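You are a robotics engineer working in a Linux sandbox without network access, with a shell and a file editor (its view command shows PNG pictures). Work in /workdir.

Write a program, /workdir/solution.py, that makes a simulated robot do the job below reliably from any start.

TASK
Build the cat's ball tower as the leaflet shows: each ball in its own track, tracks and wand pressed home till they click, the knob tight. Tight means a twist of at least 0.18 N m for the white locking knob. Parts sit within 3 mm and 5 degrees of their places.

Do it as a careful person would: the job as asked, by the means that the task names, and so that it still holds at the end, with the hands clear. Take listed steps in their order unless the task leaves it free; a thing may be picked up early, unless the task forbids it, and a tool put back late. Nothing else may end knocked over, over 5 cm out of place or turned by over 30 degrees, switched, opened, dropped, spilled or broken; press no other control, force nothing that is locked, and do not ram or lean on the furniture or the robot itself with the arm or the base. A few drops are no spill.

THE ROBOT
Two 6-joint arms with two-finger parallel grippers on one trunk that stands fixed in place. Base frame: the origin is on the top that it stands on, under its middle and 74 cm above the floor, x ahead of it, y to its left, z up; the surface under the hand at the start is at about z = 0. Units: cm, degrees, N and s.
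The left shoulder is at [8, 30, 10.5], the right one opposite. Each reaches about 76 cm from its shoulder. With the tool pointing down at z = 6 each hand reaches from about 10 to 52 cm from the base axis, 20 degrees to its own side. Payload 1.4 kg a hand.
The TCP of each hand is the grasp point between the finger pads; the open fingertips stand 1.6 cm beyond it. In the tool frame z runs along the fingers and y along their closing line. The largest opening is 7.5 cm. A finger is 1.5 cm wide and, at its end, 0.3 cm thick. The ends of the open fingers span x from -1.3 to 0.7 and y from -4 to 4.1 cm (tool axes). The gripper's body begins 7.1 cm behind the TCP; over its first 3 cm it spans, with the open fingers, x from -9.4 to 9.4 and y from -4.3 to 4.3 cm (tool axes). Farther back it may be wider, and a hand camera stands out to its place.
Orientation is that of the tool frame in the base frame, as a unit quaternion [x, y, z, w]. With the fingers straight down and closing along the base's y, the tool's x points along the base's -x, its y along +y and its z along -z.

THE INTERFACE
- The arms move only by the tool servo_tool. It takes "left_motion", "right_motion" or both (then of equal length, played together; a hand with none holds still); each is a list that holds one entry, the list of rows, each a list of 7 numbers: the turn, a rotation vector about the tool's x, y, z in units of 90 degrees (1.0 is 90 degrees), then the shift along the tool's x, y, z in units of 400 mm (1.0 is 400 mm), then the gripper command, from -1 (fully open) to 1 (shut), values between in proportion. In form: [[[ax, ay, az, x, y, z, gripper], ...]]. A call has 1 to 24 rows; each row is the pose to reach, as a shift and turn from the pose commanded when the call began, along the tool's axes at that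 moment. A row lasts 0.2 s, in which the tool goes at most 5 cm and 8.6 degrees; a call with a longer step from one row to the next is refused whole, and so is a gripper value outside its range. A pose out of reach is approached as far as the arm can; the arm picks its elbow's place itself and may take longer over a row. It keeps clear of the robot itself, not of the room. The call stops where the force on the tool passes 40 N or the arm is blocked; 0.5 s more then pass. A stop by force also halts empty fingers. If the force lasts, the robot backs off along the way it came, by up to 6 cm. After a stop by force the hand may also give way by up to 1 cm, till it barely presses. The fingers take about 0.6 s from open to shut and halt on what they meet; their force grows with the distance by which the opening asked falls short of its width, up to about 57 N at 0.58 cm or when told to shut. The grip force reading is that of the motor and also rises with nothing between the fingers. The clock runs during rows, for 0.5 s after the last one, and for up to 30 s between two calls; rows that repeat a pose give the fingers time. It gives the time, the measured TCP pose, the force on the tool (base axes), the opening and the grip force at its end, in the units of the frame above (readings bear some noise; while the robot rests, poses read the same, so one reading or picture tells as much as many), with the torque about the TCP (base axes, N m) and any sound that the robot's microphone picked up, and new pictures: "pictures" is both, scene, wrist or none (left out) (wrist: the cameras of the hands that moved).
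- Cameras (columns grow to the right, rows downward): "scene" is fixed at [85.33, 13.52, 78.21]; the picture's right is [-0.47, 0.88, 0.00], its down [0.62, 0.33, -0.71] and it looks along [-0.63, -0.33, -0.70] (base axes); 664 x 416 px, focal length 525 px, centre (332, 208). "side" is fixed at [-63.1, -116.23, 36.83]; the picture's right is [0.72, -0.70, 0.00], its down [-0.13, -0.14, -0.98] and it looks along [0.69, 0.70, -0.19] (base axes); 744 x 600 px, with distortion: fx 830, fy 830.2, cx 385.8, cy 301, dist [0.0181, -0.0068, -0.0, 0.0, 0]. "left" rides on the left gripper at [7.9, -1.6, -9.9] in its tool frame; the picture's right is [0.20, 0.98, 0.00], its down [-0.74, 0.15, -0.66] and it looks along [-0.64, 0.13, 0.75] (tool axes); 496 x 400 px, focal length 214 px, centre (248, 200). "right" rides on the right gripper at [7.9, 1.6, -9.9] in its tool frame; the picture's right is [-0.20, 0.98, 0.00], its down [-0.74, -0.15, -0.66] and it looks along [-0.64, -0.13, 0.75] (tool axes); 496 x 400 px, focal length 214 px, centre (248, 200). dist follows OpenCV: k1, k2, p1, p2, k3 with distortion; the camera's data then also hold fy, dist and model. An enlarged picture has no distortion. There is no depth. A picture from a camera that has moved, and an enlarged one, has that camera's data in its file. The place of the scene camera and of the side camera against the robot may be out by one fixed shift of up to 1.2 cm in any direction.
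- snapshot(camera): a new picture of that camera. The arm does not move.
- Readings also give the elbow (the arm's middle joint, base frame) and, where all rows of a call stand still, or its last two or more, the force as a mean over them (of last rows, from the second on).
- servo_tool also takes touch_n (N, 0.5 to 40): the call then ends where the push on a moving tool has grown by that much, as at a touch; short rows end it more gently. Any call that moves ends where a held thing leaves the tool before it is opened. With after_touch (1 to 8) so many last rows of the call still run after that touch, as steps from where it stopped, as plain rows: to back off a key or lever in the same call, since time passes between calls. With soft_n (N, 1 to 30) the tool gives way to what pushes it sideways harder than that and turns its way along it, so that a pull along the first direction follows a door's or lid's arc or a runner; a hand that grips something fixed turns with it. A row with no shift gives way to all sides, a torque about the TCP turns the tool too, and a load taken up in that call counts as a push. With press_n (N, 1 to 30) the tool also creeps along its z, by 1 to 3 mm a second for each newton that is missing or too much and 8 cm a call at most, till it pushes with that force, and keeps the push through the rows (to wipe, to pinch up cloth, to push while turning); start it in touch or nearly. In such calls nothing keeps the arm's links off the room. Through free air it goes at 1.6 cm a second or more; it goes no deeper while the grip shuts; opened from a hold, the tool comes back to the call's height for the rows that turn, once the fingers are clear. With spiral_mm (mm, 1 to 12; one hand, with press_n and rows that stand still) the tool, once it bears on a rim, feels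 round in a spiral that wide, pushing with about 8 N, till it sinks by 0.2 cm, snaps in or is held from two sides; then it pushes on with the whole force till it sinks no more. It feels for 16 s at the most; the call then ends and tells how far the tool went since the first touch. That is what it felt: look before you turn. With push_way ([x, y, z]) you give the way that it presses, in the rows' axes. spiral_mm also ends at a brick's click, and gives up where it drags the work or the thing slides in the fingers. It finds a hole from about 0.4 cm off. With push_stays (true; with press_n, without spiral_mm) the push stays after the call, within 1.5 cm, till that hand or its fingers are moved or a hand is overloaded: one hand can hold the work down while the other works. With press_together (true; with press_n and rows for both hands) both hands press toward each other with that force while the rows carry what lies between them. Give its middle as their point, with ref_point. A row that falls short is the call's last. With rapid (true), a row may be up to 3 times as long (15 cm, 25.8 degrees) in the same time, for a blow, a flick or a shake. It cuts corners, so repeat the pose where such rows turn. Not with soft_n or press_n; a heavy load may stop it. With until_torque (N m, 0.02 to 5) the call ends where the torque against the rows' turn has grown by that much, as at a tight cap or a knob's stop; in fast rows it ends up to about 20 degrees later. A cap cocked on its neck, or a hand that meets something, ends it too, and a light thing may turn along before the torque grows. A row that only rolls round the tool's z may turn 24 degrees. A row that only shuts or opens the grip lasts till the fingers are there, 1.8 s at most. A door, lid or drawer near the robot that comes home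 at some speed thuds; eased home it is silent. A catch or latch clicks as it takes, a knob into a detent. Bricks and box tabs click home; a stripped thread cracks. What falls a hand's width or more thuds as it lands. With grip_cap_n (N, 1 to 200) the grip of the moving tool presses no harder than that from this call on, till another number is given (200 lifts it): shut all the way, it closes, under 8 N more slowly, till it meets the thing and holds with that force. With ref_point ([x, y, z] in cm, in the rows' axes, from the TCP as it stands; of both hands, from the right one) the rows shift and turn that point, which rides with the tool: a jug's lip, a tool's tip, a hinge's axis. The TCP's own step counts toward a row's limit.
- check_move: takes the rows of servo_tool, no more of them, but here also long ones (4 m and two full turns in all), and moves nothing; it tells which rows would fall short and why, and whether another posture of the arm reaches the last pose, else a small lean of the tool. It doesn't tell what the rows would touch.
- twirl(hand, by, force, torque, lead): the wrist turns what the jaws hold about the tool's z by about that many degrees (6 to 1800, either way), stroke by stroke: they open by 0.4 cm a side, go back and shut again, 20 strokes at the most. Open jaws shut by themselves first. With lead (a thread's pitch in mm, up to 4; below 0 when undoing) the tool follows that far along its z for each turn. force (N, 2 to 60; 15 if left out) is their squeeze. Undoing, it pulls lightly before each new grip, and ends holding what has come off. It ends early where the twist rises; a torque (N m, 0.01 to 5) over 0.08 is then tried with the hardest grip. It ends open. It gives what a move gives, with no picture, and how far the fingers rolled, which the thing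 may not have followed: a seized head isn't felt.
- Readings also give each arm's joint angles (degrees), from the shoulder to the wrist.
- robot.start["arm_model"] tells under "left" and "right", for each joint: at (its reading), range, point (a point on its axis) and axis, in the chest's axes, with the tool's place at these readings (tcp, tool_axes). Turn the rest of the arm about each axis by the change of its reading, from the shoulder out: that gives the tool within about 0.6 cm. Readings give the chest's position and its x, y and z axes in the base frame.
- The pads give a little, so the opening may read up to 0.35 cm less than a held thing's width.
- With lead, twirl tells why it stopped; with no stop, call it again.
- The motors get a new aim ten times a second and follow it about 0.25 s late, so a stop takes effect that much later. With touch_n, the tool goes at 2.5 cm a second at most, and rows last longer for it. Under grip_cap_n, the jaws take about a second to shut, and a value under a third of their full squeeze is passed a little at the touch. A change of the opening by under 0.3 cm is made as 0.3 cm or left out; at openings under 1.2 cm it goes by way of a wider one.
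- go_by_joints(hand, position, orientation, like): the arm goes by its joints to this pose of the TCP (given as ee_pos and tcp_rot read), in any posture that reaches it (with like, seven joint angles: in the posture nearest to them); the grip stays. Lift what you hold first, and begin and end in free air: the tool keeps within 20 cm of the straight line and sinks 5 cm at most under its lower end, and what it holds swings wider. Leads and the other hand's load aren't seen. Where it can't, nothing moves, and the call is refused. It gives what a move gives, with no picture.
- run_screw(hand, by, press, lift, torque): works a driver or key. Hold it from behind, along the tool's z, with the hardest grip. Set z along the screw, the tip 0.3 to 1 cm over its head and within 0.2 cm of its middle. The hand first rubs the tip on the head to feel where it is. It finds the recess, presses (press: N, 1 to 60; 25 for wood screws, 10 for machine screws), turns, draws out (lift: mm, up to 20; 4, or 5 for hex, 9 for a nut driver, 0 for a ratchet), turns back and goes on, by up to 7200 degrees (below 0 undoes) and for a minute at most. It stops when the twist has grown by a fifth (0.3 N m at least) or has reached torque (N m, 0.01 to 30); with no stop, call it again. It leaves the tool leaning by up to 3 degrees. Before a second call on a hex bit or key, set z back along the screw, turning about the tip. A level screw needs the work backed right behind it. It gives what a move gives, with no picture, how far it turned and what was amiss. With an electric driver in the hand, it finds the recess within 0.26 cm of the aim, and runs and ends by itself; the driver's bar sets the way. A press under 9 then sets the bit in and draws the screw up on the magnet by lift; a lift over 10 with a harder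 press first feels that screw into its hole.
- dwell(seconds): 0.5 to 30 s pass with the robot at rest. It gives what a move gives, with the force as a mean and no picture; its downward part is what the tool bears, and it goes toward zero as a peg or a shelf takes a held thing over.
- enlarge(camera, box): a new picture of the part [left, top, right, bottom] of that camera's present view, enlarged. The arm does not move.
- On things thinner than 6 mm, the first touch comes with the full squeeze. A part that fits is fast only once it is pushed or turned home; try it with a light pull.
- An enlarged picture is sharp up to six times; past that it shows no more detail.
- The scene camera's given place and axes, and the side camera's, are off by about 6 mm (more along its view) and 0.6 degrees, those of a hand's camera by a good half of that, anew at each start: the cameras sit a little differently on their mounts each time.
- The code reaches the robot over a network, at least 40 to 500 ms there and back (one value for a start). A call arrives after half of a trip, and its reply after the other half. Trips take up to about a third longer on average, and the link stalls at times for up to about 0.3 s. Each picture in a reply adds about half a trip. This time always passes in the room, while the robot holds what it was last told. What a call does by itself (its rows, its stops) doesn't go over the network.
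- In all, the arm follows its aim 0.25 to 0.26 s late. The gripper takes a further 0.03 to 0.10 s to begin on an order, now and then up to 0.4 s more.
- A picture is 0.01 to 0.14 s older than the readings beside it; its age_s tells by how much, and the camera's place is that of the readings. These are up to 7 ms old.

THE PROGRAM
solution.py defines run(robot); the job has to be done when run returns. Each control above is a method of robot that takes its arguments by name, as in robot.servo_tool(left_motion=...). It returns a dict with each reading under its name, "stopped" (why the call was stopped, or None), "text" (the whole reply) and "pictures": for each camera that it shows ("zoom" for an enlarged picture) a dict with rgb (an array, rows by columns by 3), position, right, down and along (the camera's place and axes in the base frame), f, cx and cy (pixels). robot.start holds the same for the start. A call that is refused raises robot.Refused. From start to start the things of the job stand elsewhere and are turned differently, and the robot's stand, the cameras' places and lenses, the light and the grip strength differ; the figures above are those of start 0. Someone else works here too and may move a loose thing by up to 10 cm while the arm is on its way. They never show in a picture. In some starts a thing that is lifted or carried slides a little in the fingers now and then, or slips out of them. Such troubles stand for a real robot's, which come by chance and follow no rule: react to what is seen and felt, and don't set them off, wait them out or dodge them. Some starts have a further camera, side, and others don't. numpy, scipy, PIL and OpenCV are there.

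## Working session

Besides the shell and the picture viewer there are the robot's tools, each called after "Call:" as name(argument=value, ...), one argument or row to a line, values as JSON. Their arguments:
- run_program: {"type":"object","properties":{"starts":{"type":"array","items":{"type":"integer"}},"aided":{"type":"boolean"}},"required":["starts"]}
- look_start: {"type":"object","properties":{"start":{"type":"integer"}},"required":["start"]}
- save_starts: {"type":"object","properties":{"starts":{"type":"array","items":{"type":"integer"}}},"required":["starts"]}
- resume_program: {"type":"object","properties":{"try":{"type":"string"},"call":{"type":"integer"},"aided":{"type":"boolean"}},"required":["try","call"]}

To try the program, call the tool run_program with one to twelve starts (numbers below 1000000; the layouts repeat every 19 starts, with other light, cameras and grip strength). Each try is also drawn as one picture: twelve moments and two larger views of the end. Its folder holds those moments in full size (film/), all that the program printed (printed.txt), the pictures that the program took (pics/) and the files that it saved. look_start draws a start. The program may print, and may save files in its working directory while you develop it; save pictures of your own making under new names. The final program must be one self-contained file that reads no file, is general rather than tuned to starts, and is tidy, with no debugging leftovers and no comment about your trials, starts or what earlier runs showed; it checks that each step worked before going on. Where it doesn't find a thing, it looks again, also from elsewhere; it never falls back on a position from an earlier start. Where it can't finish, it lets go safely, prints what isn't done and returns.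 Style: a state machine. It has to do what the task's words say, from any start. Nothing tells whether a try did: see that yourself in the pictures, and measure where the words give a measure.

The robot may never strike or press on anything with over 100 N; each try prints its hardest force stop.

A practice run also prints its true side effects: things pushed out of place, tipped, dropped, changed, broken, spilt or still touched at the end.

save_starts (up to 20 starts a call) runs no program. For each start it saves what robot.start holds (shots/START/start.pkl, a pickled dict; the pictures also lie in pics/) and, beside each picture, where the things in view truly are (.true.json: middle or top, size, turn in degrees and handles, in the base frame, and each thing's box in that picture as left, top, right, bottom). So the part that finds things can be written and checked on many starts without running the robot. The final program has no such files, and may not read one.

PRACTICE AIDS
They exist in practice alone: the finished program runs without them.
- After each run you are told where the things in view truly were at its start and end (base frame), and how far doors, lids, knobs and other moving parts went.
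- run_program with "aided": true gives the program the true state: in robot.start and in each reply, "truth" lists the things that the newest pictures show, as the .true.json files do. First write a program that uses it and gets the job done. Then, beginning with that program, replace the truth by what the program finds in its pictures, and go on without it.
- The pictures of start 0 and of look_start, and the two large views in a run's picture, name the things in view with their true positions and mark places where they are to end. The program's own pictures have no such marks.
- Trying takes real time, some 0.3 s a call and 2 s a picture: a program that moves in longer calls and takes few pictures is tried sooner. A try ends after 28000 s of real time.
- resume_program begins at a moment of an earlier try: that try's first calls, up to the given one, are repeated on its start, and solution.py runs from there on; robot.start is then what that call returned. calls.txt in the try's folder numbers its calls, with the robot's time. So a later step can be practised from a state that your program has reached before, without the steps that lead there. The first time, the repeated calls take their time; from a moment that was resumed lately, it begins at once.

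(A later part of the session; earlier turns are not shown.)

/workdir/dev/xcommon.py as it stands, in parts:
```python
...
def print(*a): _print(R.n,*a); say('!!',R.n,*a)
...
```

Call:
run_program(
  starts=[130,131,132,133,134,135,136,137,138,139,140,141],
)

```text
start 130: the program ran to its end; ended at 941 s after 522 calls; force stops 0; side effects: none; picture: runs/030_start130/film.png
truly, at the start (base frame, cm): purple track foot middle [24.1, -21.9, 3.0], turned 10.0 degrees; yellow track ball middle [18.3, -53.2, 2.2], turned -100.0 degrees; pink track ball middle [16.9, -61.1, 2.2], turned -100.0 degrees; green track ball middle [19.7, -45.3, 2.2], turned -100.0 degrees; blue track cover middle [36.3, 13.2, 1.3], turned -102.0 degrees; teal track middle [21.9, 6.5, 3.2], turned -102.0 degrees; orange track middle [32.5, -50.6, 4.1], turned -100.0 degrees; white locking knob middle [25.8, -62.6, 1.7], turned -100.0 degrees; red teaser wand middle [35.1, -64.7, 5.2], turned -100.0 degrees; ball tower leaflet middle [57.3, -26.2, 13.3], turned -92.0 degrees; purple t-shirt middle [59.2, 23.8, 4.4], its own corners (two of the hem, then the upper outer ends) [[49.8, 23.0, 0.3], [60.2, 25.6, 0.2], [51.1, 10.9, 1.2], [52.3, 29.7, 0.1]], the middle of its top edge [70.2, 20.6, 0.5], 12% lying open; white track tray middle [27.5, 8.9, 0.6], turned -102.0 degrees; grey ball tray middle [27.7, -54.8, 0.9], turned -100.0 degrees; black mainboard tray middle [25.0, 25.4, -27.8], turned -90.0 degrees; beige component tray middle [25.0, -29.8, -27.6], turned -90.0 degrees; game token middle [80.0, -40.0, -0.3], turned 90.0 degrees
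truly, at the end (base frame, cm): purple track foot middle [24.0, -22.2, 3.0], turned 9.0 degrees; yellow track ball middle [30.2, -19.1, 2.5], turned -14.0 degrees; pink track ball middle [29.3, -20.0, 7.1], turned -2.0 degrees; green track ball middle [28.3, -20.8, 11.7], turned -23.0 degrees; blue track cover middle [24.1, -22.2, 15.0], turned -134.0 degrees; teal track middle [24.0, -22.2, 7.7], turned -145.0 degrees; orange track middle [24.0, -22.2, 13.2], turned -36.0 degrees; white locking knob middle [24.0, -22.2, 17.2], turned 22.0 degrees; red teaser wand middle [24.0, -22.2, 22.0], turned -24.0 degrees; grey ball tray middle [27.6, -54.8, 0.9], turned -100.0 degrees
truly, parts that move: brown mailer right front ear turns from 90 (shut) to 0 (open) degrees: -0 at the start, -0 to -0 on the way, -0 at the end; brown mailer front wall turns from 90 (shut) to 0 (open) degrees: 0 at the start, 0 to 0 on the way, 0 at the end
The knob is tight: it stood 0.40 N m.
The ball tower is built.

start 131: the program ran to its end; ended at 864 s after 511 calls; force stops 0; side effects: none; picture: runs/030_start131/film.png
truly, at the start (base frame, cm): purple track foot middle [29.2, -28.4, 3.0], turned -15.0 degrees; yellow track ball middle [21.5, -56.2, 2.2], turned -88.0 degrees; pink track ball middle [21.8, -64.2, 2.2], turned -88.0 degrees; green track ball middle [21.3, -48.2, 2.2], turned -88.0 degrees; blue track cover middle [35.8, 10.6, 1.3], turned -104.0 degrees; teal track middle [21.0, 4.6, 3.2], turned -104.0 degrees; orange track middle [34.9, -50.8, 4.1], turned -88.0 degrees; white locking knob middle [30.8, -63.9, 1.7], turned -88.0 degrees; red teaser wand middle [40.3, -64.2, 5.2], turned -88.0 degrees; ball tower leaflet middle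 [57.1, -25.7, 13.3], turned -90.0 degrees; purple t-shirt middle [59.2, 23.8, 4.4], its own corners (two of the hem, then the upper outer ends) [[49.8, 23.0, 0.3], [60.2, 25.6, 0.2], [51.1, 10.9, 1.2], [52.3, 29.7, 0.1]], the middle of its top edge [70.2, 20.6, 0.5], 12% lying open; white track tray middle [26.7, 6.7, 0.6], turned -104.0 degrees; grey ball tray middle [31.0, -55.9, 0.9], turned -88.0 degrees; black mainboard tray middle [25.0, 25.4, -27.8], turned -90.0 degrees; beige component tray middle [25.0, -29.8, -27.6], turned -90.0 degrees; game token middle [80.0, -40.0, -0.3], turned 90.0 degrees
truly, at the end (base frame, cm): purple track foot middle [28.9, -28.8, 3.0], turned -13.0 degrees; yellow track ball middle [35.7, -27.6, 2.5], turned -18.0 degrees; pink track ball middle [34.5, -27.6, 7.1], turned -23.0 degrees; green track ball middle [33.3, -28.4, 11.7], turned -28.0 degrees; blue track cover middle [29.0, -28.9, 15.0], turned -154.0 degrees; teal track middle [28.9, -28.8, 7.7], turned -168.0 degrees; orange track middle [28.9, -28.8, 13.2], turned -44.0 degrees; white locking knob middle [28.9, -28.8, 17.2], turned 19.0 degrees; red teaser wand middle [28.9, -28.8, 22.0], turned -39.0 degrees; grey ball tray middle [31.0, -55.9, 0.9], turned -88.0 degrees
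truly, parts that move: brown mailer right front ear turns from 90 (shut) to 0 (open) degrees: -0 at the start, -0 to -0 on the way, -0 at the end
The knob is tight: it stood 0.39 N m.
The ball tower is built.

start 132: the program ran to its end; ended at 946 s after 506 calls; force stops 0; side effects: none; picture: runs/030_start132/film.png
truly, at the start (base frame, cm): purple track foot middle [29.8, -23.1, 3.0], turned 140.0 degrees; yellow track ball middle [19.9, -51.5, 2.2], turned -101.0 degrees; pink track ball middle [18.4, -59.4, 2.2], turned -101.0 degrees; green track ball middle [21.5, -43.7, 2.2], turned -101.0 degrees; blue track cover middle [35.5, 10.8, 1.3], turned -101.0 degrees; teal track middle [21.1, 3.9, 3.2], turned -101.0 degrees; orange track middle [34.1, -49.2, 4.1], turned -101.0 degrees; white locking knob middle [27.2, -61.1, 1.7], turned -101.0 degrees; red teaser wand middle [36.4, -63.5, 5.2], turned -101.0 degrees; purple t-shirt middle [59.2, 23.8, 4.4], its own corners (two of the hem, then the upper outer ends) [[49.8, 23.0, 0.3], [60.2, 25.6, 0.2], [51.1, 10.9, 1.2], [52.3, 29.7, 0.1]], the middle of its top edge [70.2, 20.6, 0.5], 12% lying open; grey ball tray middle [29.2, -53.4, 0.9], turned -101.0 degrees; white track tray middle [26.7, 6.4, 0.6], turned -101.0 degrees
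truly, at the end (base frame, cm): purple track foot middle [30.0, -23.5, 3.0], turned 139.0 degrees; yellow track ball middle [36.4, -21.6, 2.5], turned -28.0 degrees; pink track ball middle [35.2, -22.3, 7.1], turned -19.0 degrees; green track ball middle [34.0, -22.2, 11.7], turned -62.0 degrees; blue track cover middle [29.9, -23.5, 15.0], turned -142.0 degrees; teal track middle [30.0, -23.5, 7.7], turned -152.0 degrees; orange track middle [30.0, -23.5, 13.2], turned -51.0 degrees; white locking knob middle [30.0, -23.5, 17.2], turned 8.0 degrees; red teaser wand middle [30.0, -23.5, 22.0], turned -38.0 degrees; grey ball tray middle [29.2, -53.4, 0.9], turned -101.0 degrees
The knob is tight: it stood 0.37 N m.
The ball tower is built.

start 133: the program ran to its end; ended at 933 s after 526 calls; force stops 0; side effects: none; picture: runs/030_start133/film.png
truly, at the start (base frame, cm): purple track foot middle [24.6, -23.1, 3.0], turned -157.0 degrees; yellow track ball middle [17.0, -51.0, 2.2], turned -90.0 degrees; pink track ball middle [17.0, -59.0, 2.2], turned -90.0 degrees; green track ball middle [17.0, -43.0, 2.2], turned -90.0 degrees; blue track cover middle [32.3, 11.0, 1.3], turned -104.0 degrees; teal track middle [17.6, 4.8, 3.2], turned -104.0 degrees; orange track middle [30.5, -46.0, 4.1], turned -90.0 degrees; white locking knob middle [26.0, -59.0, 1.7], turned -90.0 degrees; red teaser wand middle [35.5, -59.5, 5.2], turned -90.0 degrees; purple t-shirt middle [54.2, 28.8, 4.4], its own corners (two of the hem, then the upper outer ends) [[44.8, 28.0, 0.3], [55.2, 30.6, 0.2], [46.1, 15.9, 1.2], [47.3, 34.7, 0.1]], the middle of its top edge [65.2, 25.6, 0.5], 12% lying open; grey ball tray middle [26.5, -51.0, 0.9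], turned -90.0 degrees; white track tray middle [23.3, 7.0, 0.6], turned -104.0 degrees; mainboard middle [17.0, 28.4, -25.5], turned -90.0 degrees; black mainboard tray middle [20.0, 30.4, -27.8], turned -90.0 degrees
truly, at the end (base frame, cm): purple track foot middle [24.6, -23.1, 3.0], turned -158.0 degrees; yellow track ball middle [30.8, -20.4, 2.5], turned -2.0 degrees; pink track ball middle [29.3, -20.0, 7.1], turned -18.0 degrees; green track ball middle [28.4, -20.7, 11.7], turned 17.0 degrees; blue track cover middle [24.6, -23.0, 15.0], turned -142.0 degrees; teal track middle [24.6, -23.1, 7.7], turned -158.0 degrees; orange track middle [24.6, -23.1, 13.2], turned -25.0 degrees; white locking knob middle [24.6, -23.1, 17.2], turned 28.0 degrees; red teaser wand middle [24.6, -23.1, 22.0], turned -22.0 degrees; grey ball tray middle [26.5, -51.0, 0.9], turned -90.0 degrees
approach: the orange track has moved
The knob is tight: it stood 0.34 N m.
The ball tower is built.

start 134: the program ran to its end; ended at 1082 s after 522 calls; force stops 0; side effects: none; picture: runs/030_start134/film.png
truly, at the start (base frame, cm): purple track foot middle [24.8, 13.3, 3.0], turned -28.0 degrees; yellow track ball middle [17.8, -15.7, 2.2], turned -88.0 degrees; pink track ball middle [18.0, -23.7, 2.2], turned -88.0 degrees; green track ball middle [17.5, -7.7, 2.2], turned -88.0 degrees; blue track cover middle [34.9, 55.2, 1.3], turned -79.0 degrees; teal track middle [24.1, 43.5, 3.2], turned -79.0 degrees; orange track middle [31.1, -10.3, 4.1], turned -88.0 degrees; white locking knob middle [27.0, -23.4, 1.7], turned -88.0 degrees; red teaser wand middle [36.5, -23.6, 5.2], turned -88.0 degrees; grey ball tray middle [27.3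, -15.4, 0.9], turned -88.0 degrees; ball tower leaflet middle [57.8, 15.5, 13.3], turned -89.0 degrees; white track tray middle [28.3, 47.9, 0.6], turned -79.0 degrees; purple t-shirt middle [59.2, 63.8, 4.4], its own corners (two of the hem, then the upper outer ends) [[49.8, 63.0, 0.3], [60.2, 65.6, 0.2], [51.1, 50.9, 1.2], [52.3, 69.7, 0.1]], the middle of its top edge [70.2, 60.6, 0.5], 12% lying open; model tower middle [83.0, 33.0, 0.6], turned -172.0 degrees
truly, at the end (base frame, cm): purple track foot middle [24.7, 13.0, 3.0], turned -29.0 degrees; yellow track ball middle [29.3, 7.9, 2.5], turned -56.0 degrees; green track ball middle [27.8, 10.1, 11.7], turned -66.0 degrees; blue track cover middle [24.7, 13.0, 15.0], turned -161.0 degrees; teal track middle [24.7, 13.0, 7.7], turned -160.0 degrees; orange track middle [24.7, 13.0, 13.2], turned -72.0 degrees; white locking knob middle [24.7, 13.0, 17.2], turned -20.0 degrees; red teaser wand middle [24.7, 13.0, 22.0], turned -32.0 degrees; white track tray middle [28.3, 47.9, 0.6], turned -79.0 degrees; grey ball tray middle [27.3, -15.4, 0.9], turned -88.0 degrees
The knob is tight: it stood 0.40 N m.
The ball tower is built.

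start 135: the program ran to its end; ended at 1340 s after 645 calls; force stops 0; side effects: none; picture: runs/030_start135/film.png
truly, at the start (base frame, cm): purple track foot middle [28.8, 8.1, 3.0], turned -22.0 degrees; yellow track ball middle [21.5, -25.2, 2.2], turned -90.0 degrees; pink track ball middle [21.5, -33.2, 2.2], turned -90.0 degrees; green track ball middle [21.6, -17.2, 2.2], turned -90.0 degrees; blue track cover middle [38.2, 42.0, 1.3], turned -88.0 degrees; teal track middle [25.8, 32.0, 3.2], turned -88.0 degrees; orange track middle [35.1, -20.3, 4.1], turned -90.0 degrees; white locking knob middle [30.5, -33.3, 1.7], turned -90.0 degrees; red teaser wand middle [40.0, -33.9, 5.2], turned -90.0 degrees; grey ball tray middle [31.0, -25.3, 0.9], turned -90.0 degrees; white track tray middle [30.6, 35.7, 0.6], turned -88.0 degrees; ball tower leaflet middle [58.8, 5.0, 13.3], turned -91.0 degrees; purple t-shirt middle [59.2, 53.8, 4.4], its own corners (two of the hem, then the upper outer ends) [[49.8, 53.0, 0.3], [60.2, 55.6, 0.2], [51.1, 40.9, 1.2], [52.3, 59.7, 0.1]], the middle of its top edge [70.2, 50.6, 0.5], 12% lying open; teal lever tray middle [55.0, 55.4, -13.9], turned -90.0 degrees; test frame middle [25.0, 27.8, -26.7], turned -90.0 degrees; small white button middle [49.0, 62.9, -13.2], turned -90.0 degrees
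truly, at the end (base frame, cm): purple track foot middle [29.0, 7.9, 3.0], turned -24.0 degrees; yellow track ball middle [24.4, 12.7, 2.5], turned -60.0 degrees; pink track ball middle [26.4, 2.8, 7.1], turned 7.0 degrees; green track ball middle [25.5, 10.4, 11.7], turned -52.0 degrees; blue track cover middle [29.0, 7.9, 15.0], turned -160.0 degrees; teal track middle [29.0, 7.9, 7.7], turned -166.0 degrees; orange track middle [29.0, 7.9, 13.2], turned -50.0 degrees; white locking knob middle [29.0, 7.9, 17.2], turned -6.0 degrees; red teaser wand middle [29.0, 7.9, 22.0], turned -24.0 degrees; white track tray middle [30.6, 35.7, 0.6], turned -88.0 degrees; grey ball tray middle [31.0, -25.3, 0.9], turned -90.0 degrees; mainboard middle [22.0, 53.4, -25.5], turned -90.0 degrees; black mainboard tray middle [25.0, 55.4, -27.8], turned -90.0 degrees
verify: the yellow ball is not seen in its place
The knob is tight: it stood 0.34 N m.
insert: the wand does not find its seat
The ball tower is built.

start 136: the program ran to its end; ended at 872 s after 498 calls; force stops 0; side effects: none; picture: runs/030_start136/film.png
truly, at the start (base frame, cm): purple track foot middle [23.7, -21.9, 3.0], turned -168.0 degrees; yellow track ball middle [18.4, -56.7, 2.2], turned -73.0 degrees; pink track ball middle [20.7, -64.4, 2.2], turned -73.0 degrees; green track ball middle [16.1, -49.1, 2.2], turned -73.0 degrees; blue track cover middle [37.1, 14.4, 1.3], turned -90.0 degrees; teal track middle [24.2, 5.0, 3.2], turned -90.0 degrees; orange track middle [29.9, -48.1, 4.1], turned -73.0 degrees; white locking knob middle [29.4, -61.8, 1.7], turned -73.0 degrees; red teaser wand middle [38.6, -59.6, 5.2], turned -73.0 degrees; ball tower leaflet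 middle [57.5, -25.3, 13.3], turned -90.0 degrees; purple t-shirt middle [59.2, 23.8, 4.4], its own corners (two of the hem, then the upper outer ends) [[49.8, 23.0, 0.3], [60.2, 25.6, 0.2], [51.1, 10.9, 1.2], [52.3, 29.7, 0.1]], the middle of its top edge [70.2, 20.6, 0.5], 12% lying open; white track tray middle [29.2, 8.4, 0.6], turned -90.0 degrees; grey ball tray middle [27.5, -54.0, 0.9], turned -73.0 degrees
truly, at the end (base frame, cm): purple track foot middle [23.7, -22.0, 3.0], turned -168.0 degrees; yellow track ball middle [29.9, -19.4, 2.5], turned 15.0 degrees; pink track ball middle [28.8, -19.7, 7.1], turned 11.0 degrees; green track ball middle [27.6, -20.2, 11.7], turned 5.0 degrees; blue track cover middle [23.7, -22.1, 15.0], turned -121.0 degrees; teal track middle [23.7, -22.0, 7.7], turned -129.0 degrees; orange track middle [23.7, -22.0, 13.2], turned -12.0 degrees; white locking knob middle [23.7, -22.0, 17.2], turned 32.0 degrees; red teaser wand middle [23.7, -22.0, 22.0], turned -8.0 degrees; grey ball tray middle [27.5, -54.0, 0.9], turned -73.0 degrees
The knob is tight: it stood 0.34 N m.
The ball tower is built.

start 137: the program ran to its end; ended at 918 s after 540 calls; force stops 0; side effects: none; picture: runs/030_start137/film.png
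truly, at the start (base frame, cm): purple track foot middle [30.5, -5.6, 3.0], turned 89.0 degrees; yellow track ball middle [20.0, -32.7, 2.2], turned -97.0 degrees; pink track ball middle [19.0, -40.6, 2.2], turned -97.0 degrees; green track ball middle [20.9, -24.7, 2.2], turned -97.0 degrees; blue track cover middle [38.4, 29.4, 1.3], turned -94.0 degrees; teal track middle [24.9, 20.9, 3.2], turned -94.0 degrees; orange track middle [33.9, -29.2, 4.1], turned -97.0 degrees; white locking knob middle [28.0, -41.6, 1.7], turned -97.0 degrees; red teaser wand middle [37.4, -43.2, 5.2], turned -97.0 degrees; white track tray middle [30.1, 24.0, 0.6], turned -94.0 degrees; grey ball tray middle [29.4, -33.7, 0.9], turned -97.0 degrees; purple t-shirt middle [59.2, 43.8, 4.4], its own corners (two of the hem, then the upper outer ends) [[49.8, 43.0, 0.3], [60.2, 45.6, 0.2], [51.1, 30.9, 1.2], [52.3, 49.7, 0.1]], the middle of its top edge [70.2, 40.6, 0.5], 12% lying open; ball tower leaflet middle [57.6, -6.3, 13.3], turned -90.0 degrees
truly, at the end (base frame, cm): purple track foot middle [30.7, -5.8, 3.0], turned 89.0 degrees; yellow track ball middle [25.9, -10.7, 2.5], turned 12.0 degrees; pink track ball middle [26.8, -9.9, 7.1], turned 14.0 degrees; green track ball middle [28.5, -2.1, 11.7], turned -81.0 degrees; blue track cover middle [30.7, -5.7, 15.0], turned -150.0 degrees; teal track middle [30.7, -5.8, 7.7], turned -150.0 degrees; orange track middle [30.7, -5.8, 13.2], turned -52.0 degrees; white locking knob middle [30.7, -5.8, 17.2], turned 14.0 degrees; red teaser wand middle [30.7, -5.8, 22.0], turned -27.0 degrees; grey ball tray middle [29.4, -33.7, 0.9], turned -97.0 degrees; white track tray middle [30.1, 24.0, 0.6], turned -94.0 degrees
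The knob is tight: it stood 0.43 N m.
The ball tower is built.

start 138: the program ran to its end; ended at 1088 s after 601 calls; force stops 0; side effects: none; picture: runs/030_start138/film.png
truly, at the start (base frame, cm): purple track foot middle [23.7, -4.4, 3.0], turned 127.0 degrees; yellow track ball middle [20.9, -32.7, 2.2], turned -95.0 degrees; pink track ball middle [20.3, -40.7, 2.2], turned -95.0 degrees; green track ball middle [21.6, -24.8, 2.2], turned -95.0 degrees; blue track cover middle [36.2, 34.5, 1.3], turned -92.0 degrees; teal track middle [23.0, 25.4, 3.2], turned -92.0 degrees; orange track middle [34.8, -28.9, 4.1], turned -95.0 degrees; white locking knob middle [29.2, -41.5, 1.7], turned -95.0 degrees; red teaser wand middle [38.7, -42.7, 5.2], turned -95.0 degrees; white track tray middle [28.1, 28.8, 0.6], turned -92.0 degrees; purple t-shirt middle [59.2, 43.8, 4.4], its own corners (two of the hem, then the upper outer ends) [[49.8, 43.0, 0.3], [60.2, 45.6, 0.2], [51.1, 30.9, 1.2], [52.3, 49.7, 0.1]], the middle of its top edge [70.2, 40.6, 0.5], 12% lying open; grey ball tray middle [30.4, -33.5, 0.9], turned -95.0 degrees; ball tower leaflet middle [57.8, -6.0, 13.3], turned -87.0 degrees
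truly, at the end (base frame, cm): purple track foot middle [23.9, -4.5, 3.0], turned 126.0 degrees; yellow track ball middle [20.0, -9.9, 2.5], turned 22.0 degrees; pink track ball middle [20.8, -8.9, 7.1], turned 28.0 degrees; green track ball middle [21.7, -8.2, 11.7], turned -28.0 degrees; blue track cover middle [24.0, -4.4, 15.0], turned -166.0 degrees; teal track middle [23.9, -4.5, 7.7], turned 171.0 degrees; orange track middle [23.9, -4.5, 13.2], turned -41.0 degrees; white locking knob middle [23.9, -4.5, 17.2], turned 34.0 degrees; red teaser wand middle [23.9, -4.5, 22.0], turned -16.0 degrees; grey ball tray middle [30.4, -33.5, 0.9], turned -95.0 degrees; white track tray middle [28.1, 28.8, 0.6], turned -92.0 degrees
The knob is tight: it stood 0.34 N m.
insert: the wand does not find its seat
The ball tower is built.

start 139: the program ran to its end; ended at 853 s after 526 calls; force stops 0; side effects: none; picture: runs/030_start139/film.png
truly, at the start (base frame, cm): purple track foot middle [23.7, -30.1, 3.0], turned -86.0 degrees; yellow track ball middle [21.3, -55.6, 2.2], turned -89.0 degrees; pink track ball middle [21.4, -63.6, 2.2], turned -89.0 degrees; green track ball middle [21.2, -47.6, 2.2], turned -89.0 degrees; blue track cover middle [37.2, 2.1, 1.3], turned -109.0 degrees; teal track middle [22.0, -2.6, 3.2], turned -109.0 degrees; orange track middle [34.7, -50.5, 4.1], turned -89.0 degrees; white locking knob middle [30.4, -63.5, 1.7], turned -89.0 degrees; red teaser wand middle [39.9, -63.9, 5.2], turned -89.0 degrees; ball tower leaflet middle [57.9, -25.3, 13.3], turned -90.0 degrees; purple t-shirt middle [59.2, 23.8, 4.4], its own corners (two of the hem, then the upper outer ends) [[49.8, 23.0, 0.3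], [60.2, 25.6, 0.2], [51.1, 10.9, 1.2], [52.3, 29.7, 0.1]], the middle of its top edge [70.2, 20.6, 0.5], 12% lying open; grey ball tray middle [30.8, -55.5, 0.9], turned -89.0 degrees; white track tray middle [27.9, -1.0, 0.6], turned -109.0 degrees; beige component tray middle [25.0, -29.8, -27.6], turned -90.0 degrees; game token middle [80.0, -40.0, -0.3], turned 90.0 degrees; game token middle [80.0, -40.0, -0.8], turned 60.0 degrees
truly, at the end (base frame, cm): purple track foot middle [23.7, -30.5, 3.0], turned -87.0 degrees; yellow track ball middle [30.4, -29.8, 2.5], turned -29.0 degrees; pink track ball middle [29.3, -30.2, 7.1], turned -16.0 degrees; green track ball middle [28.0, -30.8, 11.7], turned -30.0 degrees; blue track cover middle [23.8, -30.5, 15.0], turned -157.0 degrees; teal track middle [23.7, -30.5, 7.7], turned -170.0 degrees; orange track middle [23.7, -30.5, 13.2], turned -55.0 degrees; white locking knob middle [23.7, -30.5, 17.2], turned -13.0 degrees; red teaser wand middle [23.7, -30.5, 22.0], turned -46.0 degrees; grey ball tray middle [30.8, -55.5, 0.9], turned -89.0 degrees
The knob is tight: it stood 0.37 N m.
The ball tower is built.

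start 140: the program ran to its end; ended at 854 s after 513 calls; force stops 0; side effects: none; picture: runs/030_start140/film.png
truly, at the start (base frame, cm): purple track foot middle [27.8, -25.6, 3.0], turned 47.0 degrees; yellow track ball middle [20.8, -55.8, 2.2], turned -88.0 degrees; pink track ball middle [21.1, -63.8, 2.2], turned -88.0 degrees; green track ball middle [20.5, -47.8, 2.2], turned -88.0 degrees; blue track cover middle [32.9, 14.7, 1.3], turned -72.0 degrees; teal track middle [23.7, 1.7, 3.2], turned -72.0 degrees; orange track middle [34.1, -50.3, 4.1], turned -88.0 degrees; white locking knob middle [30.1, -63.5, 1.7], turned -88.0 degrees; red teaser wand middle [39.6, -63.6, 5.2], turned -88.0 degrees; ball tower leaflet middle [58.5, -29.6, 13.3], turned -91.0 degrees; purple t-shirt middle [59.2, 23.8, 4.4], its own corners (two of the hem, then the upper outer ends) [[49.8, 23.0, 0.3], [60.2, 25.6, 0.2], [51.1, 10.9, 1.2], [52.3, 29.7, 0.1]], the middle of its top edge [70.2, 20.6, 0.5], 12% lying open; white track tray middle [27.3, 6.6, 0.6], turned -72.0 degrees; grey ball tray middle [30.3, -55.4, 0.9], turned -88.0 degrees; yellow power module middle [24.5, -30.8, -26.4], turned -90.0 degrees; mainboard middle [22.0, 23.4, -25.5], turned -90.0 degrees; black mainboard tray middle [25.0, 25.4, -27.8], turned -90.0 degrees
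truly, at the end (base frame, cm): purple track foot middle [27.8, -25.9, 3.0], turned 46.0 degrees; yellow track ball middle [34.5, -24.4, 2.5], turned -13.0 degrees; pink track ball middle [33.2, -24.6, 7.1], turned -10.0 degrees; green track ball middle [32.0, -25.2, 11.7], turned -24.0 degrees; blue track cover middle [27.8, -25.9, 15.0], turned -122.0 degrees; teal track middle [27.8, -25.9, 7.7], turned -124.0 degrees; orange track middle [27.8, -25.9, 13.2], turned -40.0 degrees; white locking knob middle [27.8, -25.9, 17.2], turned 17.0 degrees; red teaser wand middle [27.8, -25.9, 22.0], turned -30.0 degrees; grey ball tray middle [30.3, -55.4, 0.9], turned -88.0 degrees
truly, parts that move: brown mailer right outer wall turns from 90 (shut) to 0 (open) degrees: -0 at the start, -0 to -0 on the way, -0 at the end
The knob is tight: it stood 0.40 N m.
The ball tower is built.

start 141: the program ran to its end; ended at 1057 s after 572 calls; force stops 0; side effects: none; picture: runs/030_start141/film.png
truly, at the start (base frame, cm): purple track foot middle [28.7, 11.6, 3.0], turned 124.0 degrees; yellow track ball middle [18.7, -15.5, 2.2], turned -91.0 degrees; pink track ball middle [18.6, -23.5, 2.2], turned -91.0 degrees; green track ball middle [18.8, -7.5, 2.2], turned -91.0 degrees; blue track cover middle [38.9, 46.2, 1.3], turned -92.0 degrees; teal track middle [25.7, 37.3, 3.2], turned -92.0 degrees; orange track middle [32.2, -10.6, 4.1], turned -91.0 degrees; white locking knob middle [27.6, -23.6, 1.7], turned -91.0 degrees; red teaser wand middle [37.1, -24.2, 5.2], turned -91.0 degrees; white track tray middle [30.9, 40.6, 0.6], turned -92.0 degrees; grey ball tray middle [28.2, -15.6, 0.9], turned -91.0 degrees; ball tower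 leaflet middle [58.4, 14.3, 13.3], turned -90.0 degrees; purple t-shirt middle [59.2, 63.8, 4.4], its own corners (two of the hem, then the upper outer ends) [[49.8, 63.0, 0.3], [60.2, 65.6, 0.2], [51.1, 50.9, 1.2], [52.3, 69.7, 0.1]], the middle of its top edge [70.2, 60.6, 0.5], 12% lying open; model tower middle [83.0, 33.0, 0.6], turned -172.0 degrees
truly, at the end (base frame, cm): purple track foot middle [28.5, 11.4, 3.0], turned 124.0 degrees; yellow track ball middle [25.2, 5.4, 2.5], turned -54.0 degrees; green track ball middle [24.9, 14.0, 11.7], turned -58.0 degrees; blue track cover middle [28.6, 11.3, 15.0], turned -158.0 degrees; teal track middle [28.5, 11.4, 7.7], turned -152.0 degrees; orange track middle [28.5, 11.4, 13.2], turned -73.0 degrees; white locking knob middle [28.5, 11.4, 17.2], turned -19.0 degrees; red teaser wand middle [28.5, 11.4, 22.0], turned -39.0 degrees; white track tray middle [30.9, 40.6, 0.6], turned -92.0 degrees; grey ball tray middle [28.2, -15.6, 0.9], turned -91.0 degrees
The knob is tight: it stood 0.37 N m.
The ball tower is built.
```

View /workdir/runs/030_start134/film.png

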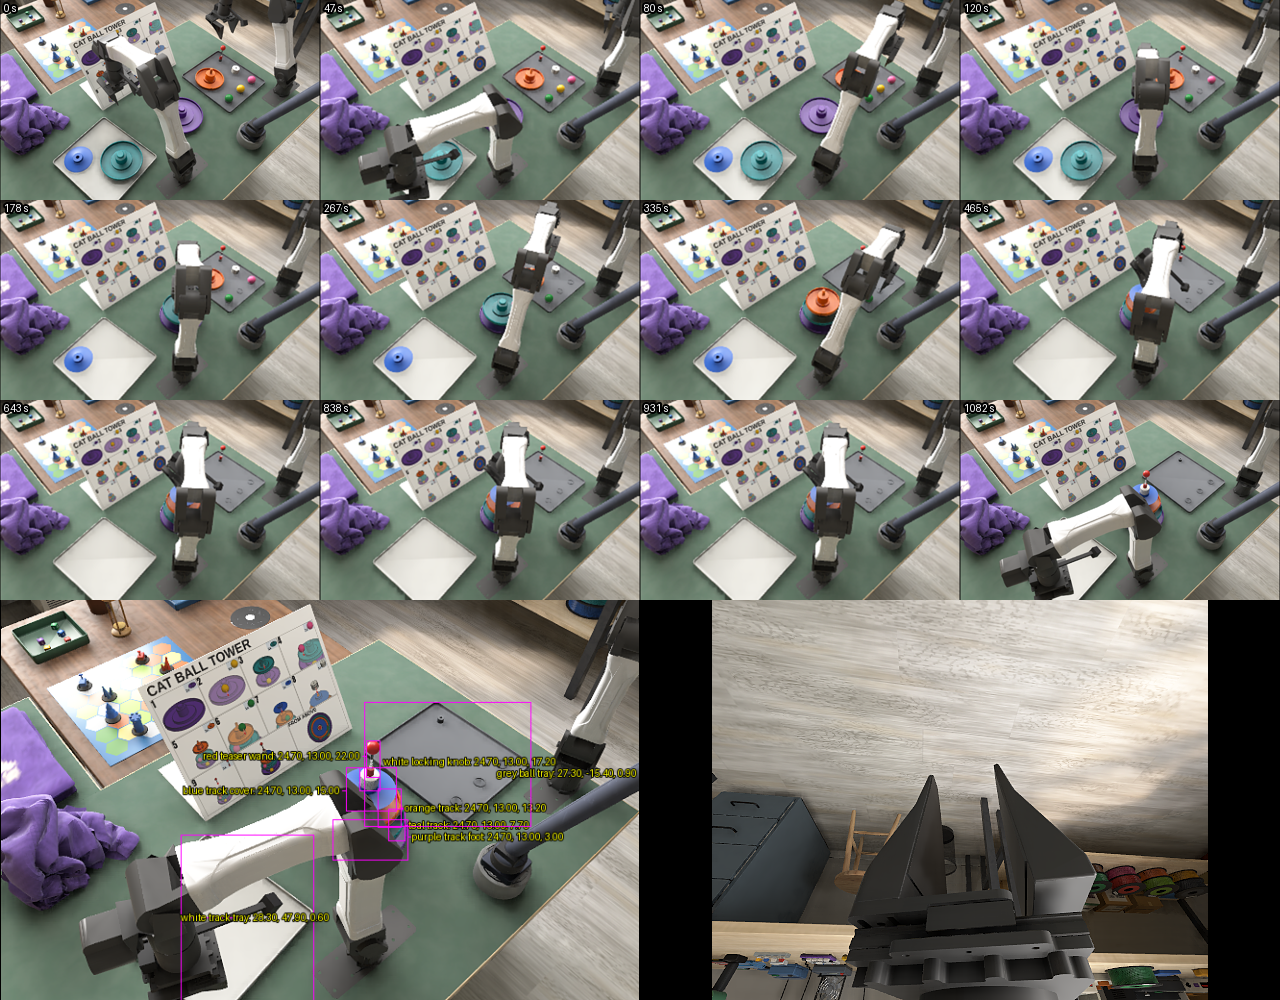

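```bash
cd /workdir/runs; ls 030_start134 030_start134/film; ls 030_start134/pics | wc -l; ls 030_start134/pics | tail -8; tail -5 030_start134/calls.txt
```

```text
030_start134:
calls.txt
film
film.png
pics
printed.txt
solution.py

030_start134/film:
00_0s.png
01_47s.png
02_80s.png
03_120s.png
04_178s.png
05_267s.png
06_335s.png
07_465s.png
08_643s.png
09_838s.png
10_931s.png
11_1082s.png
236
554_zoom.json
554_zoom.png
559_zoom.json
559_zoom.png
562_zoom.json
562_zoom.png
572_zoom.json
572_zoom.png
518 1066.5 s servo_tool
519 1066.9 s enlarge
520 1073.4 s servo_tool
521 1079.0 s servo_tool
522 1082.0 s servo_tool
```

```bash
cd /workdir/dev; cat > pinkcheck.py <<'EOF'
import sys,glob,cv2,numpy as np
rows=[]
for run in sys.argv[1:]:
    fs=sorted(glob.glob(f'../runs/{run}/pics/*.png'))
    hits=[]
    for f in fs:
        im=cv2.imread(f); h=cv2.cvtColor(im.astype(np.float32),cv2.COLOR_BGR2HSV)
        pink=((np.abs(h[...,0]-326)<18)&(h[...,1]>0.3)&(h[...,2]>40)).sum()
        teal=((np.abs(h[...,0]-182)<15)&(h[...,1]>0.3)&(h[...,2]>40)).sum()
        if pink>150 and teal>2000: hits.append(f)
    print(run,[h.split('/')[-1][:3] for h in hits], fs[-1])
    pick=hits[-4:]
    ims=[cv2.putText(cv2.resize(cv2.imread(f),(372,300)),run[4:]+' '+f.split('/')[-1][:3],(4,16),0,0.55,(255,255,255),2) for f in pick]
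    while len(ims)<4: ims.append(np.zeros((300,372,3),np.uint8))
    rows.append(np.hstack(ims))
cv2.imwrite('/tmp/m.png',np.vstack(rows))
EOF
python pinkcheck.py 030_start134 030_start141
```

```text
030_start134 ['000', '122', '126', '131', '135', '158', '161', '216', '218', '221', '224', '226', '230', '246', '255', '258', '273', '277', '296', '313', '330', '346', '363', '380', '397', '414', '431', '447', '464', '481', '499', '513', '572'] ../runs/030_start134/pics/572_zoom.png
030_start141 ['000', '005', '128', '132', '134', '139', '162', '167', '169', '171', '185', '202', '206', '211', '229', '234', '236', '238', '240', '244', '261', '264', '267', '271', '274', '278', '285', '290', '305', '309', '328', '346', '364', '383', '401', '419', '438', '456', '475', '492', '510', '528', '539', '540'] ../runs/030_start141/pics/623_zoom.png
```

View /tmp/m.png

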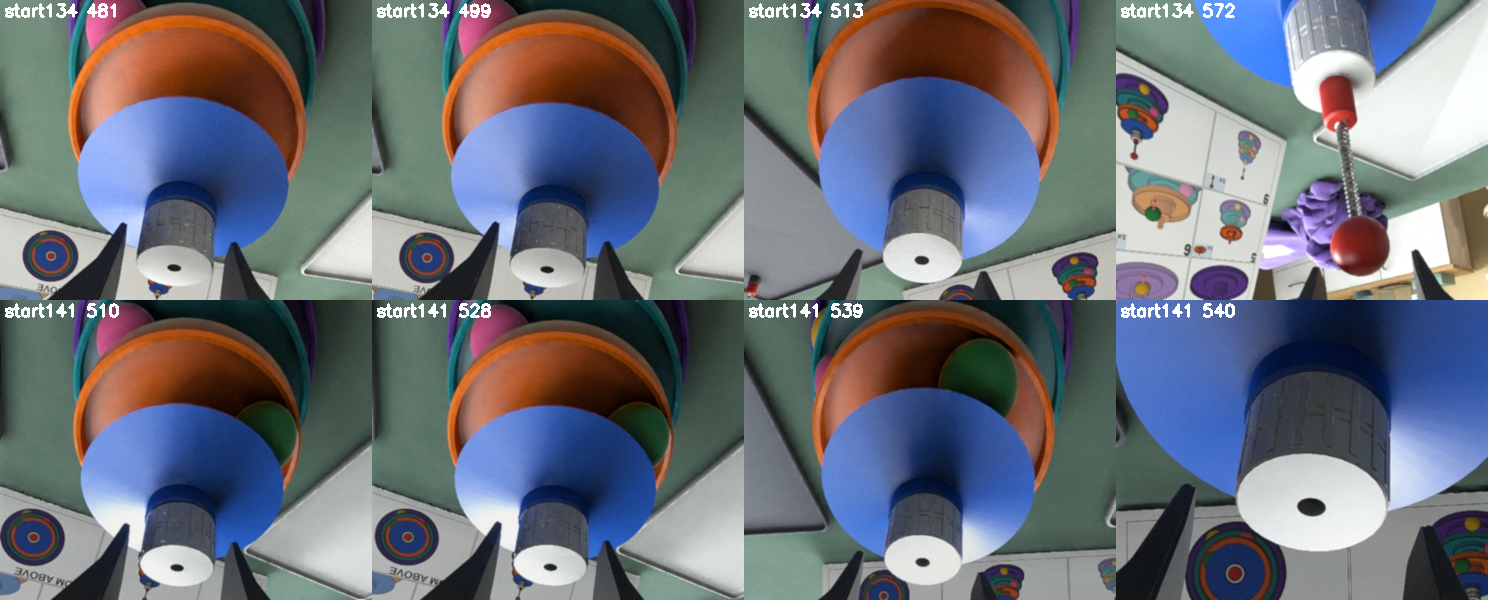

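```bash
cd /workdir/runs/030_start135; sed -n 20,90p calls.txt | awk '{printf "%s:%s:%s  ", $1,$2,$4} END{print ""}'; ls pics/*.png | sed -n 14,45p | xargs -n1 basename | tr '\n' ' '
cd /workdir/dev; cat > mont.py <<'EOF'
import sys,glob,cv2,numpy as np
run,a,b=sys.argv[1],int(sys.argv[2]),int(sys.argv[3]); step=int(sys.argv[4]) if len(sys.argv)>4 else 1
fs=[f for f in sorted(glob.glob(f'../runs/{run}/pics/*.png')) if a<=int(f.split('/')[-1][:3])<=b][::step]
ims=[cv2.putText(cv2.resize(cv2.imread(f),(372,300)),f.split('/')[-1][:-4],(4,16),0,0.55,(255,255,255),2) for f in fs[:16]]
while len(ims)%4: ims.append(np.zeros((300,372,3),np.uint8))
cv2.imwrite('/tmp/m.png',np.vstack([np.hstack(ims[i:i+4]) for i in range(0,len(ims),4)]))
print(len(fs))
EOF
python mont.py 030_start135 30 75
```

```text
20:49.0:servo_tool  21:49.4:snapshot  22:52.1:servo_tool  23:63.3:servo_tool  24:63.7:snapshot  25:64.5:enlarge  26:69.3:servo_tool  27:75.3:servo_tool  28:81.1:servo_tool  29:85.9:servo_tool  30:86.3:enlarge  31:89.1:servo_tool  32:90.6:servo_tool  33:91.0:enlarge  34:93.8:servo_tool  35:95.4:servo_tool  36:95.8:enlarge  37:97.9:servo_tool  38:99.4:servo_tool  39:102.6:servo_tool  40:104.8:servo_tool  41:110.6:servo_tool  42:112.3:servo_tool  43:112.8:enlarge  44:117.0:servo_tool  45:117.5:enlarge  46:119.9:servo_tool  47:120.3:enlarge  48:123.1:servo_tool  49:124.9:servo_tool  50:127.2:servo_tool  51:127.7:enlarge  52:131.8:servo_tool  53:132.2:snapshot  54:133.0:enlarge  55:139.3:servo_tool  56:139.8:enlarge  57:142.8:servo_tool  58:143.2:enlarge  59:146.5:servo_tool  60:147.0:enlarge  61:149.3:servo_tool  62:151.7:servo_tool  63:153.9:servo_tool  64:159.2:servo_tool  65:159.7:enlarge  66:162.6:servo_tool  67:164.2:servo_tool  68:165.8:servo_tool  69:166.3:enlarge  70:168.9:servo_tool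  71:169.4:enlarge  72:173.2:servo_tool  73:173.7:enlarge  74:177.2:servo_tool  75:178.9:servo_tool  76:180.6:servo_tool  77:182.4:servo_tool  78:184.2:servo_tool  79:185.9:servo_tool  80:187.6:servo_tool  81:189.3:servo_tool  82:191.1:servo_tool  83:193.4:servo_tool  84:195.4:servo_tool  85:197.3:servo_tool  86:197.8:enlarge  87:205.0:servo_tool  88:207.5:servo_tool  89:212.2:servo_tool  90:212.6:enlarge  
027_right.png 031_right.png 032_zoom.png 040_zoom.png 044_zoom.png 048_zoom.png 058_zoom.png 061_zoom.png 063_zoom.png 068_zoom.png 071_left.png 072_zoom.png 075_zoom.png 077_zoom.png 079_zoom.png 086_zoom.png 090_zoom.png 093_zoom.png 095_zoom.png 110_zoom.png 115_zoom.png 117_zoom.png 120_zoom.png 128_zoom.png 132_zoom.png 134_zoom.png 138_zoom.png 141_zoom.png 143_zoom.png 145_zoom.png 150_zoom.png 153_zoom.png 12
```

View /tmp/m.png

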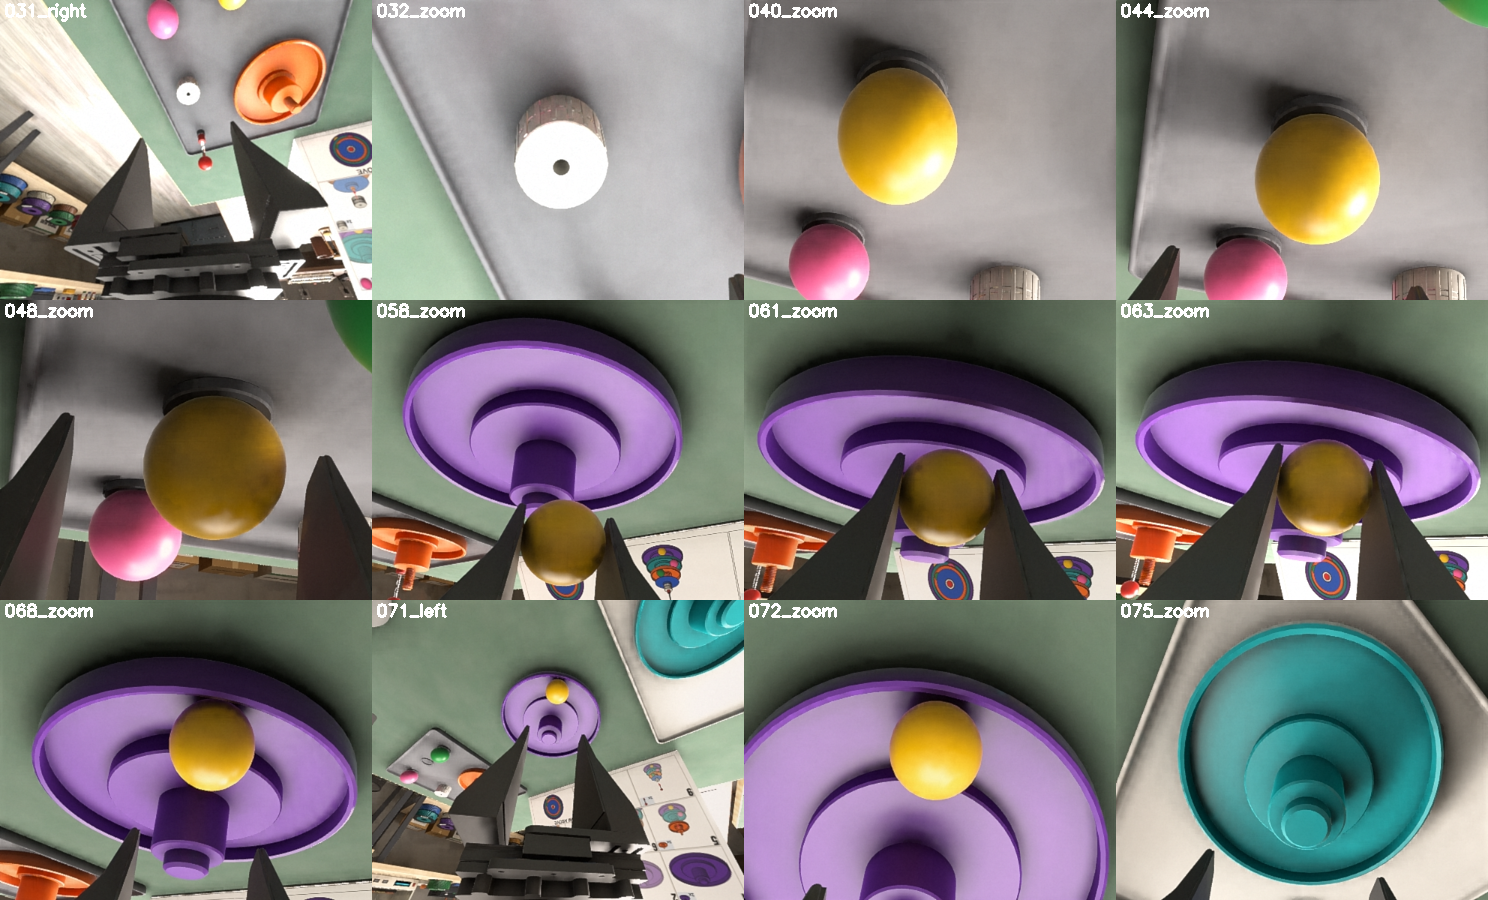

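```bash
cd /workdir/dev; ls ../runs/030_start138/pics/*.png | tail -42 | xargs -n1 basename | tr '\n' ' '; python mont.py 030_start138 560 700 2; cat pk.py
```

```text
476_zoom.png 493_zoom.png 494_zoom.png 510_zoom.png 511_zoom.png 520_zoom.png 521_zoom.png 524_zoom.png 526_zoom.png 528_zoom.png 535_zoom.png 538_zoom.png 540_zoom.png 542_zoom.png 548_zoom.png 551_zoom.png 554_zoom.png 557_zoom.png 560_zoom.png 563_zoom.png 567_zoom.png 572_zoom.png 578_zoom.png 582_zoom.png 585_zoom.png 588_zoom.png 592_zoom.png 595_zoom.png 598_zoom.png 602_zoom.png 606_zoom.png 609_zoom.png 612_zoom.png 615_zoom.png 618_zoom.png 623_zoom.png 627_zoom.png 630_zoom.png 634_zoom.png 637_zoom.png 642_zoom.png 654_zoom.png 12
import sys,re,numpy as np
part=sys.argv[1]; lev={'wand':22.0,'knob':17.25,'cover':15.0,'teal':7.7,'orange':13.2}[part]
for r in sys.argv[2:]:
    print('==',r); on=False
    for l in open(f'/workdir/runs/{r}/say.txt'):
        if 'STATE' in l:
            on=(' '+part) in l and any(k in l for k in('insert','start_knob'))
            if on: print(l.strip()[:50])
        if on and l.startswith('   offset'):
            g=re.findall(r'\[([-\d., ]+)\]',l); v=[np.array([float(x) for x in s.replace(',',' ').split()]) for s in g]
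            t=v[2]-v[3]; t[2]=v[2][2]-lev
            print('  meas %5.2f %5.2f %5.2f aim %5.2f %5.2f true %5.1f %5.1f %5.1f tilt %s'%(*v[0],*v[1],*t,re.search(r'\], (\d+),',l).group(1)))
```

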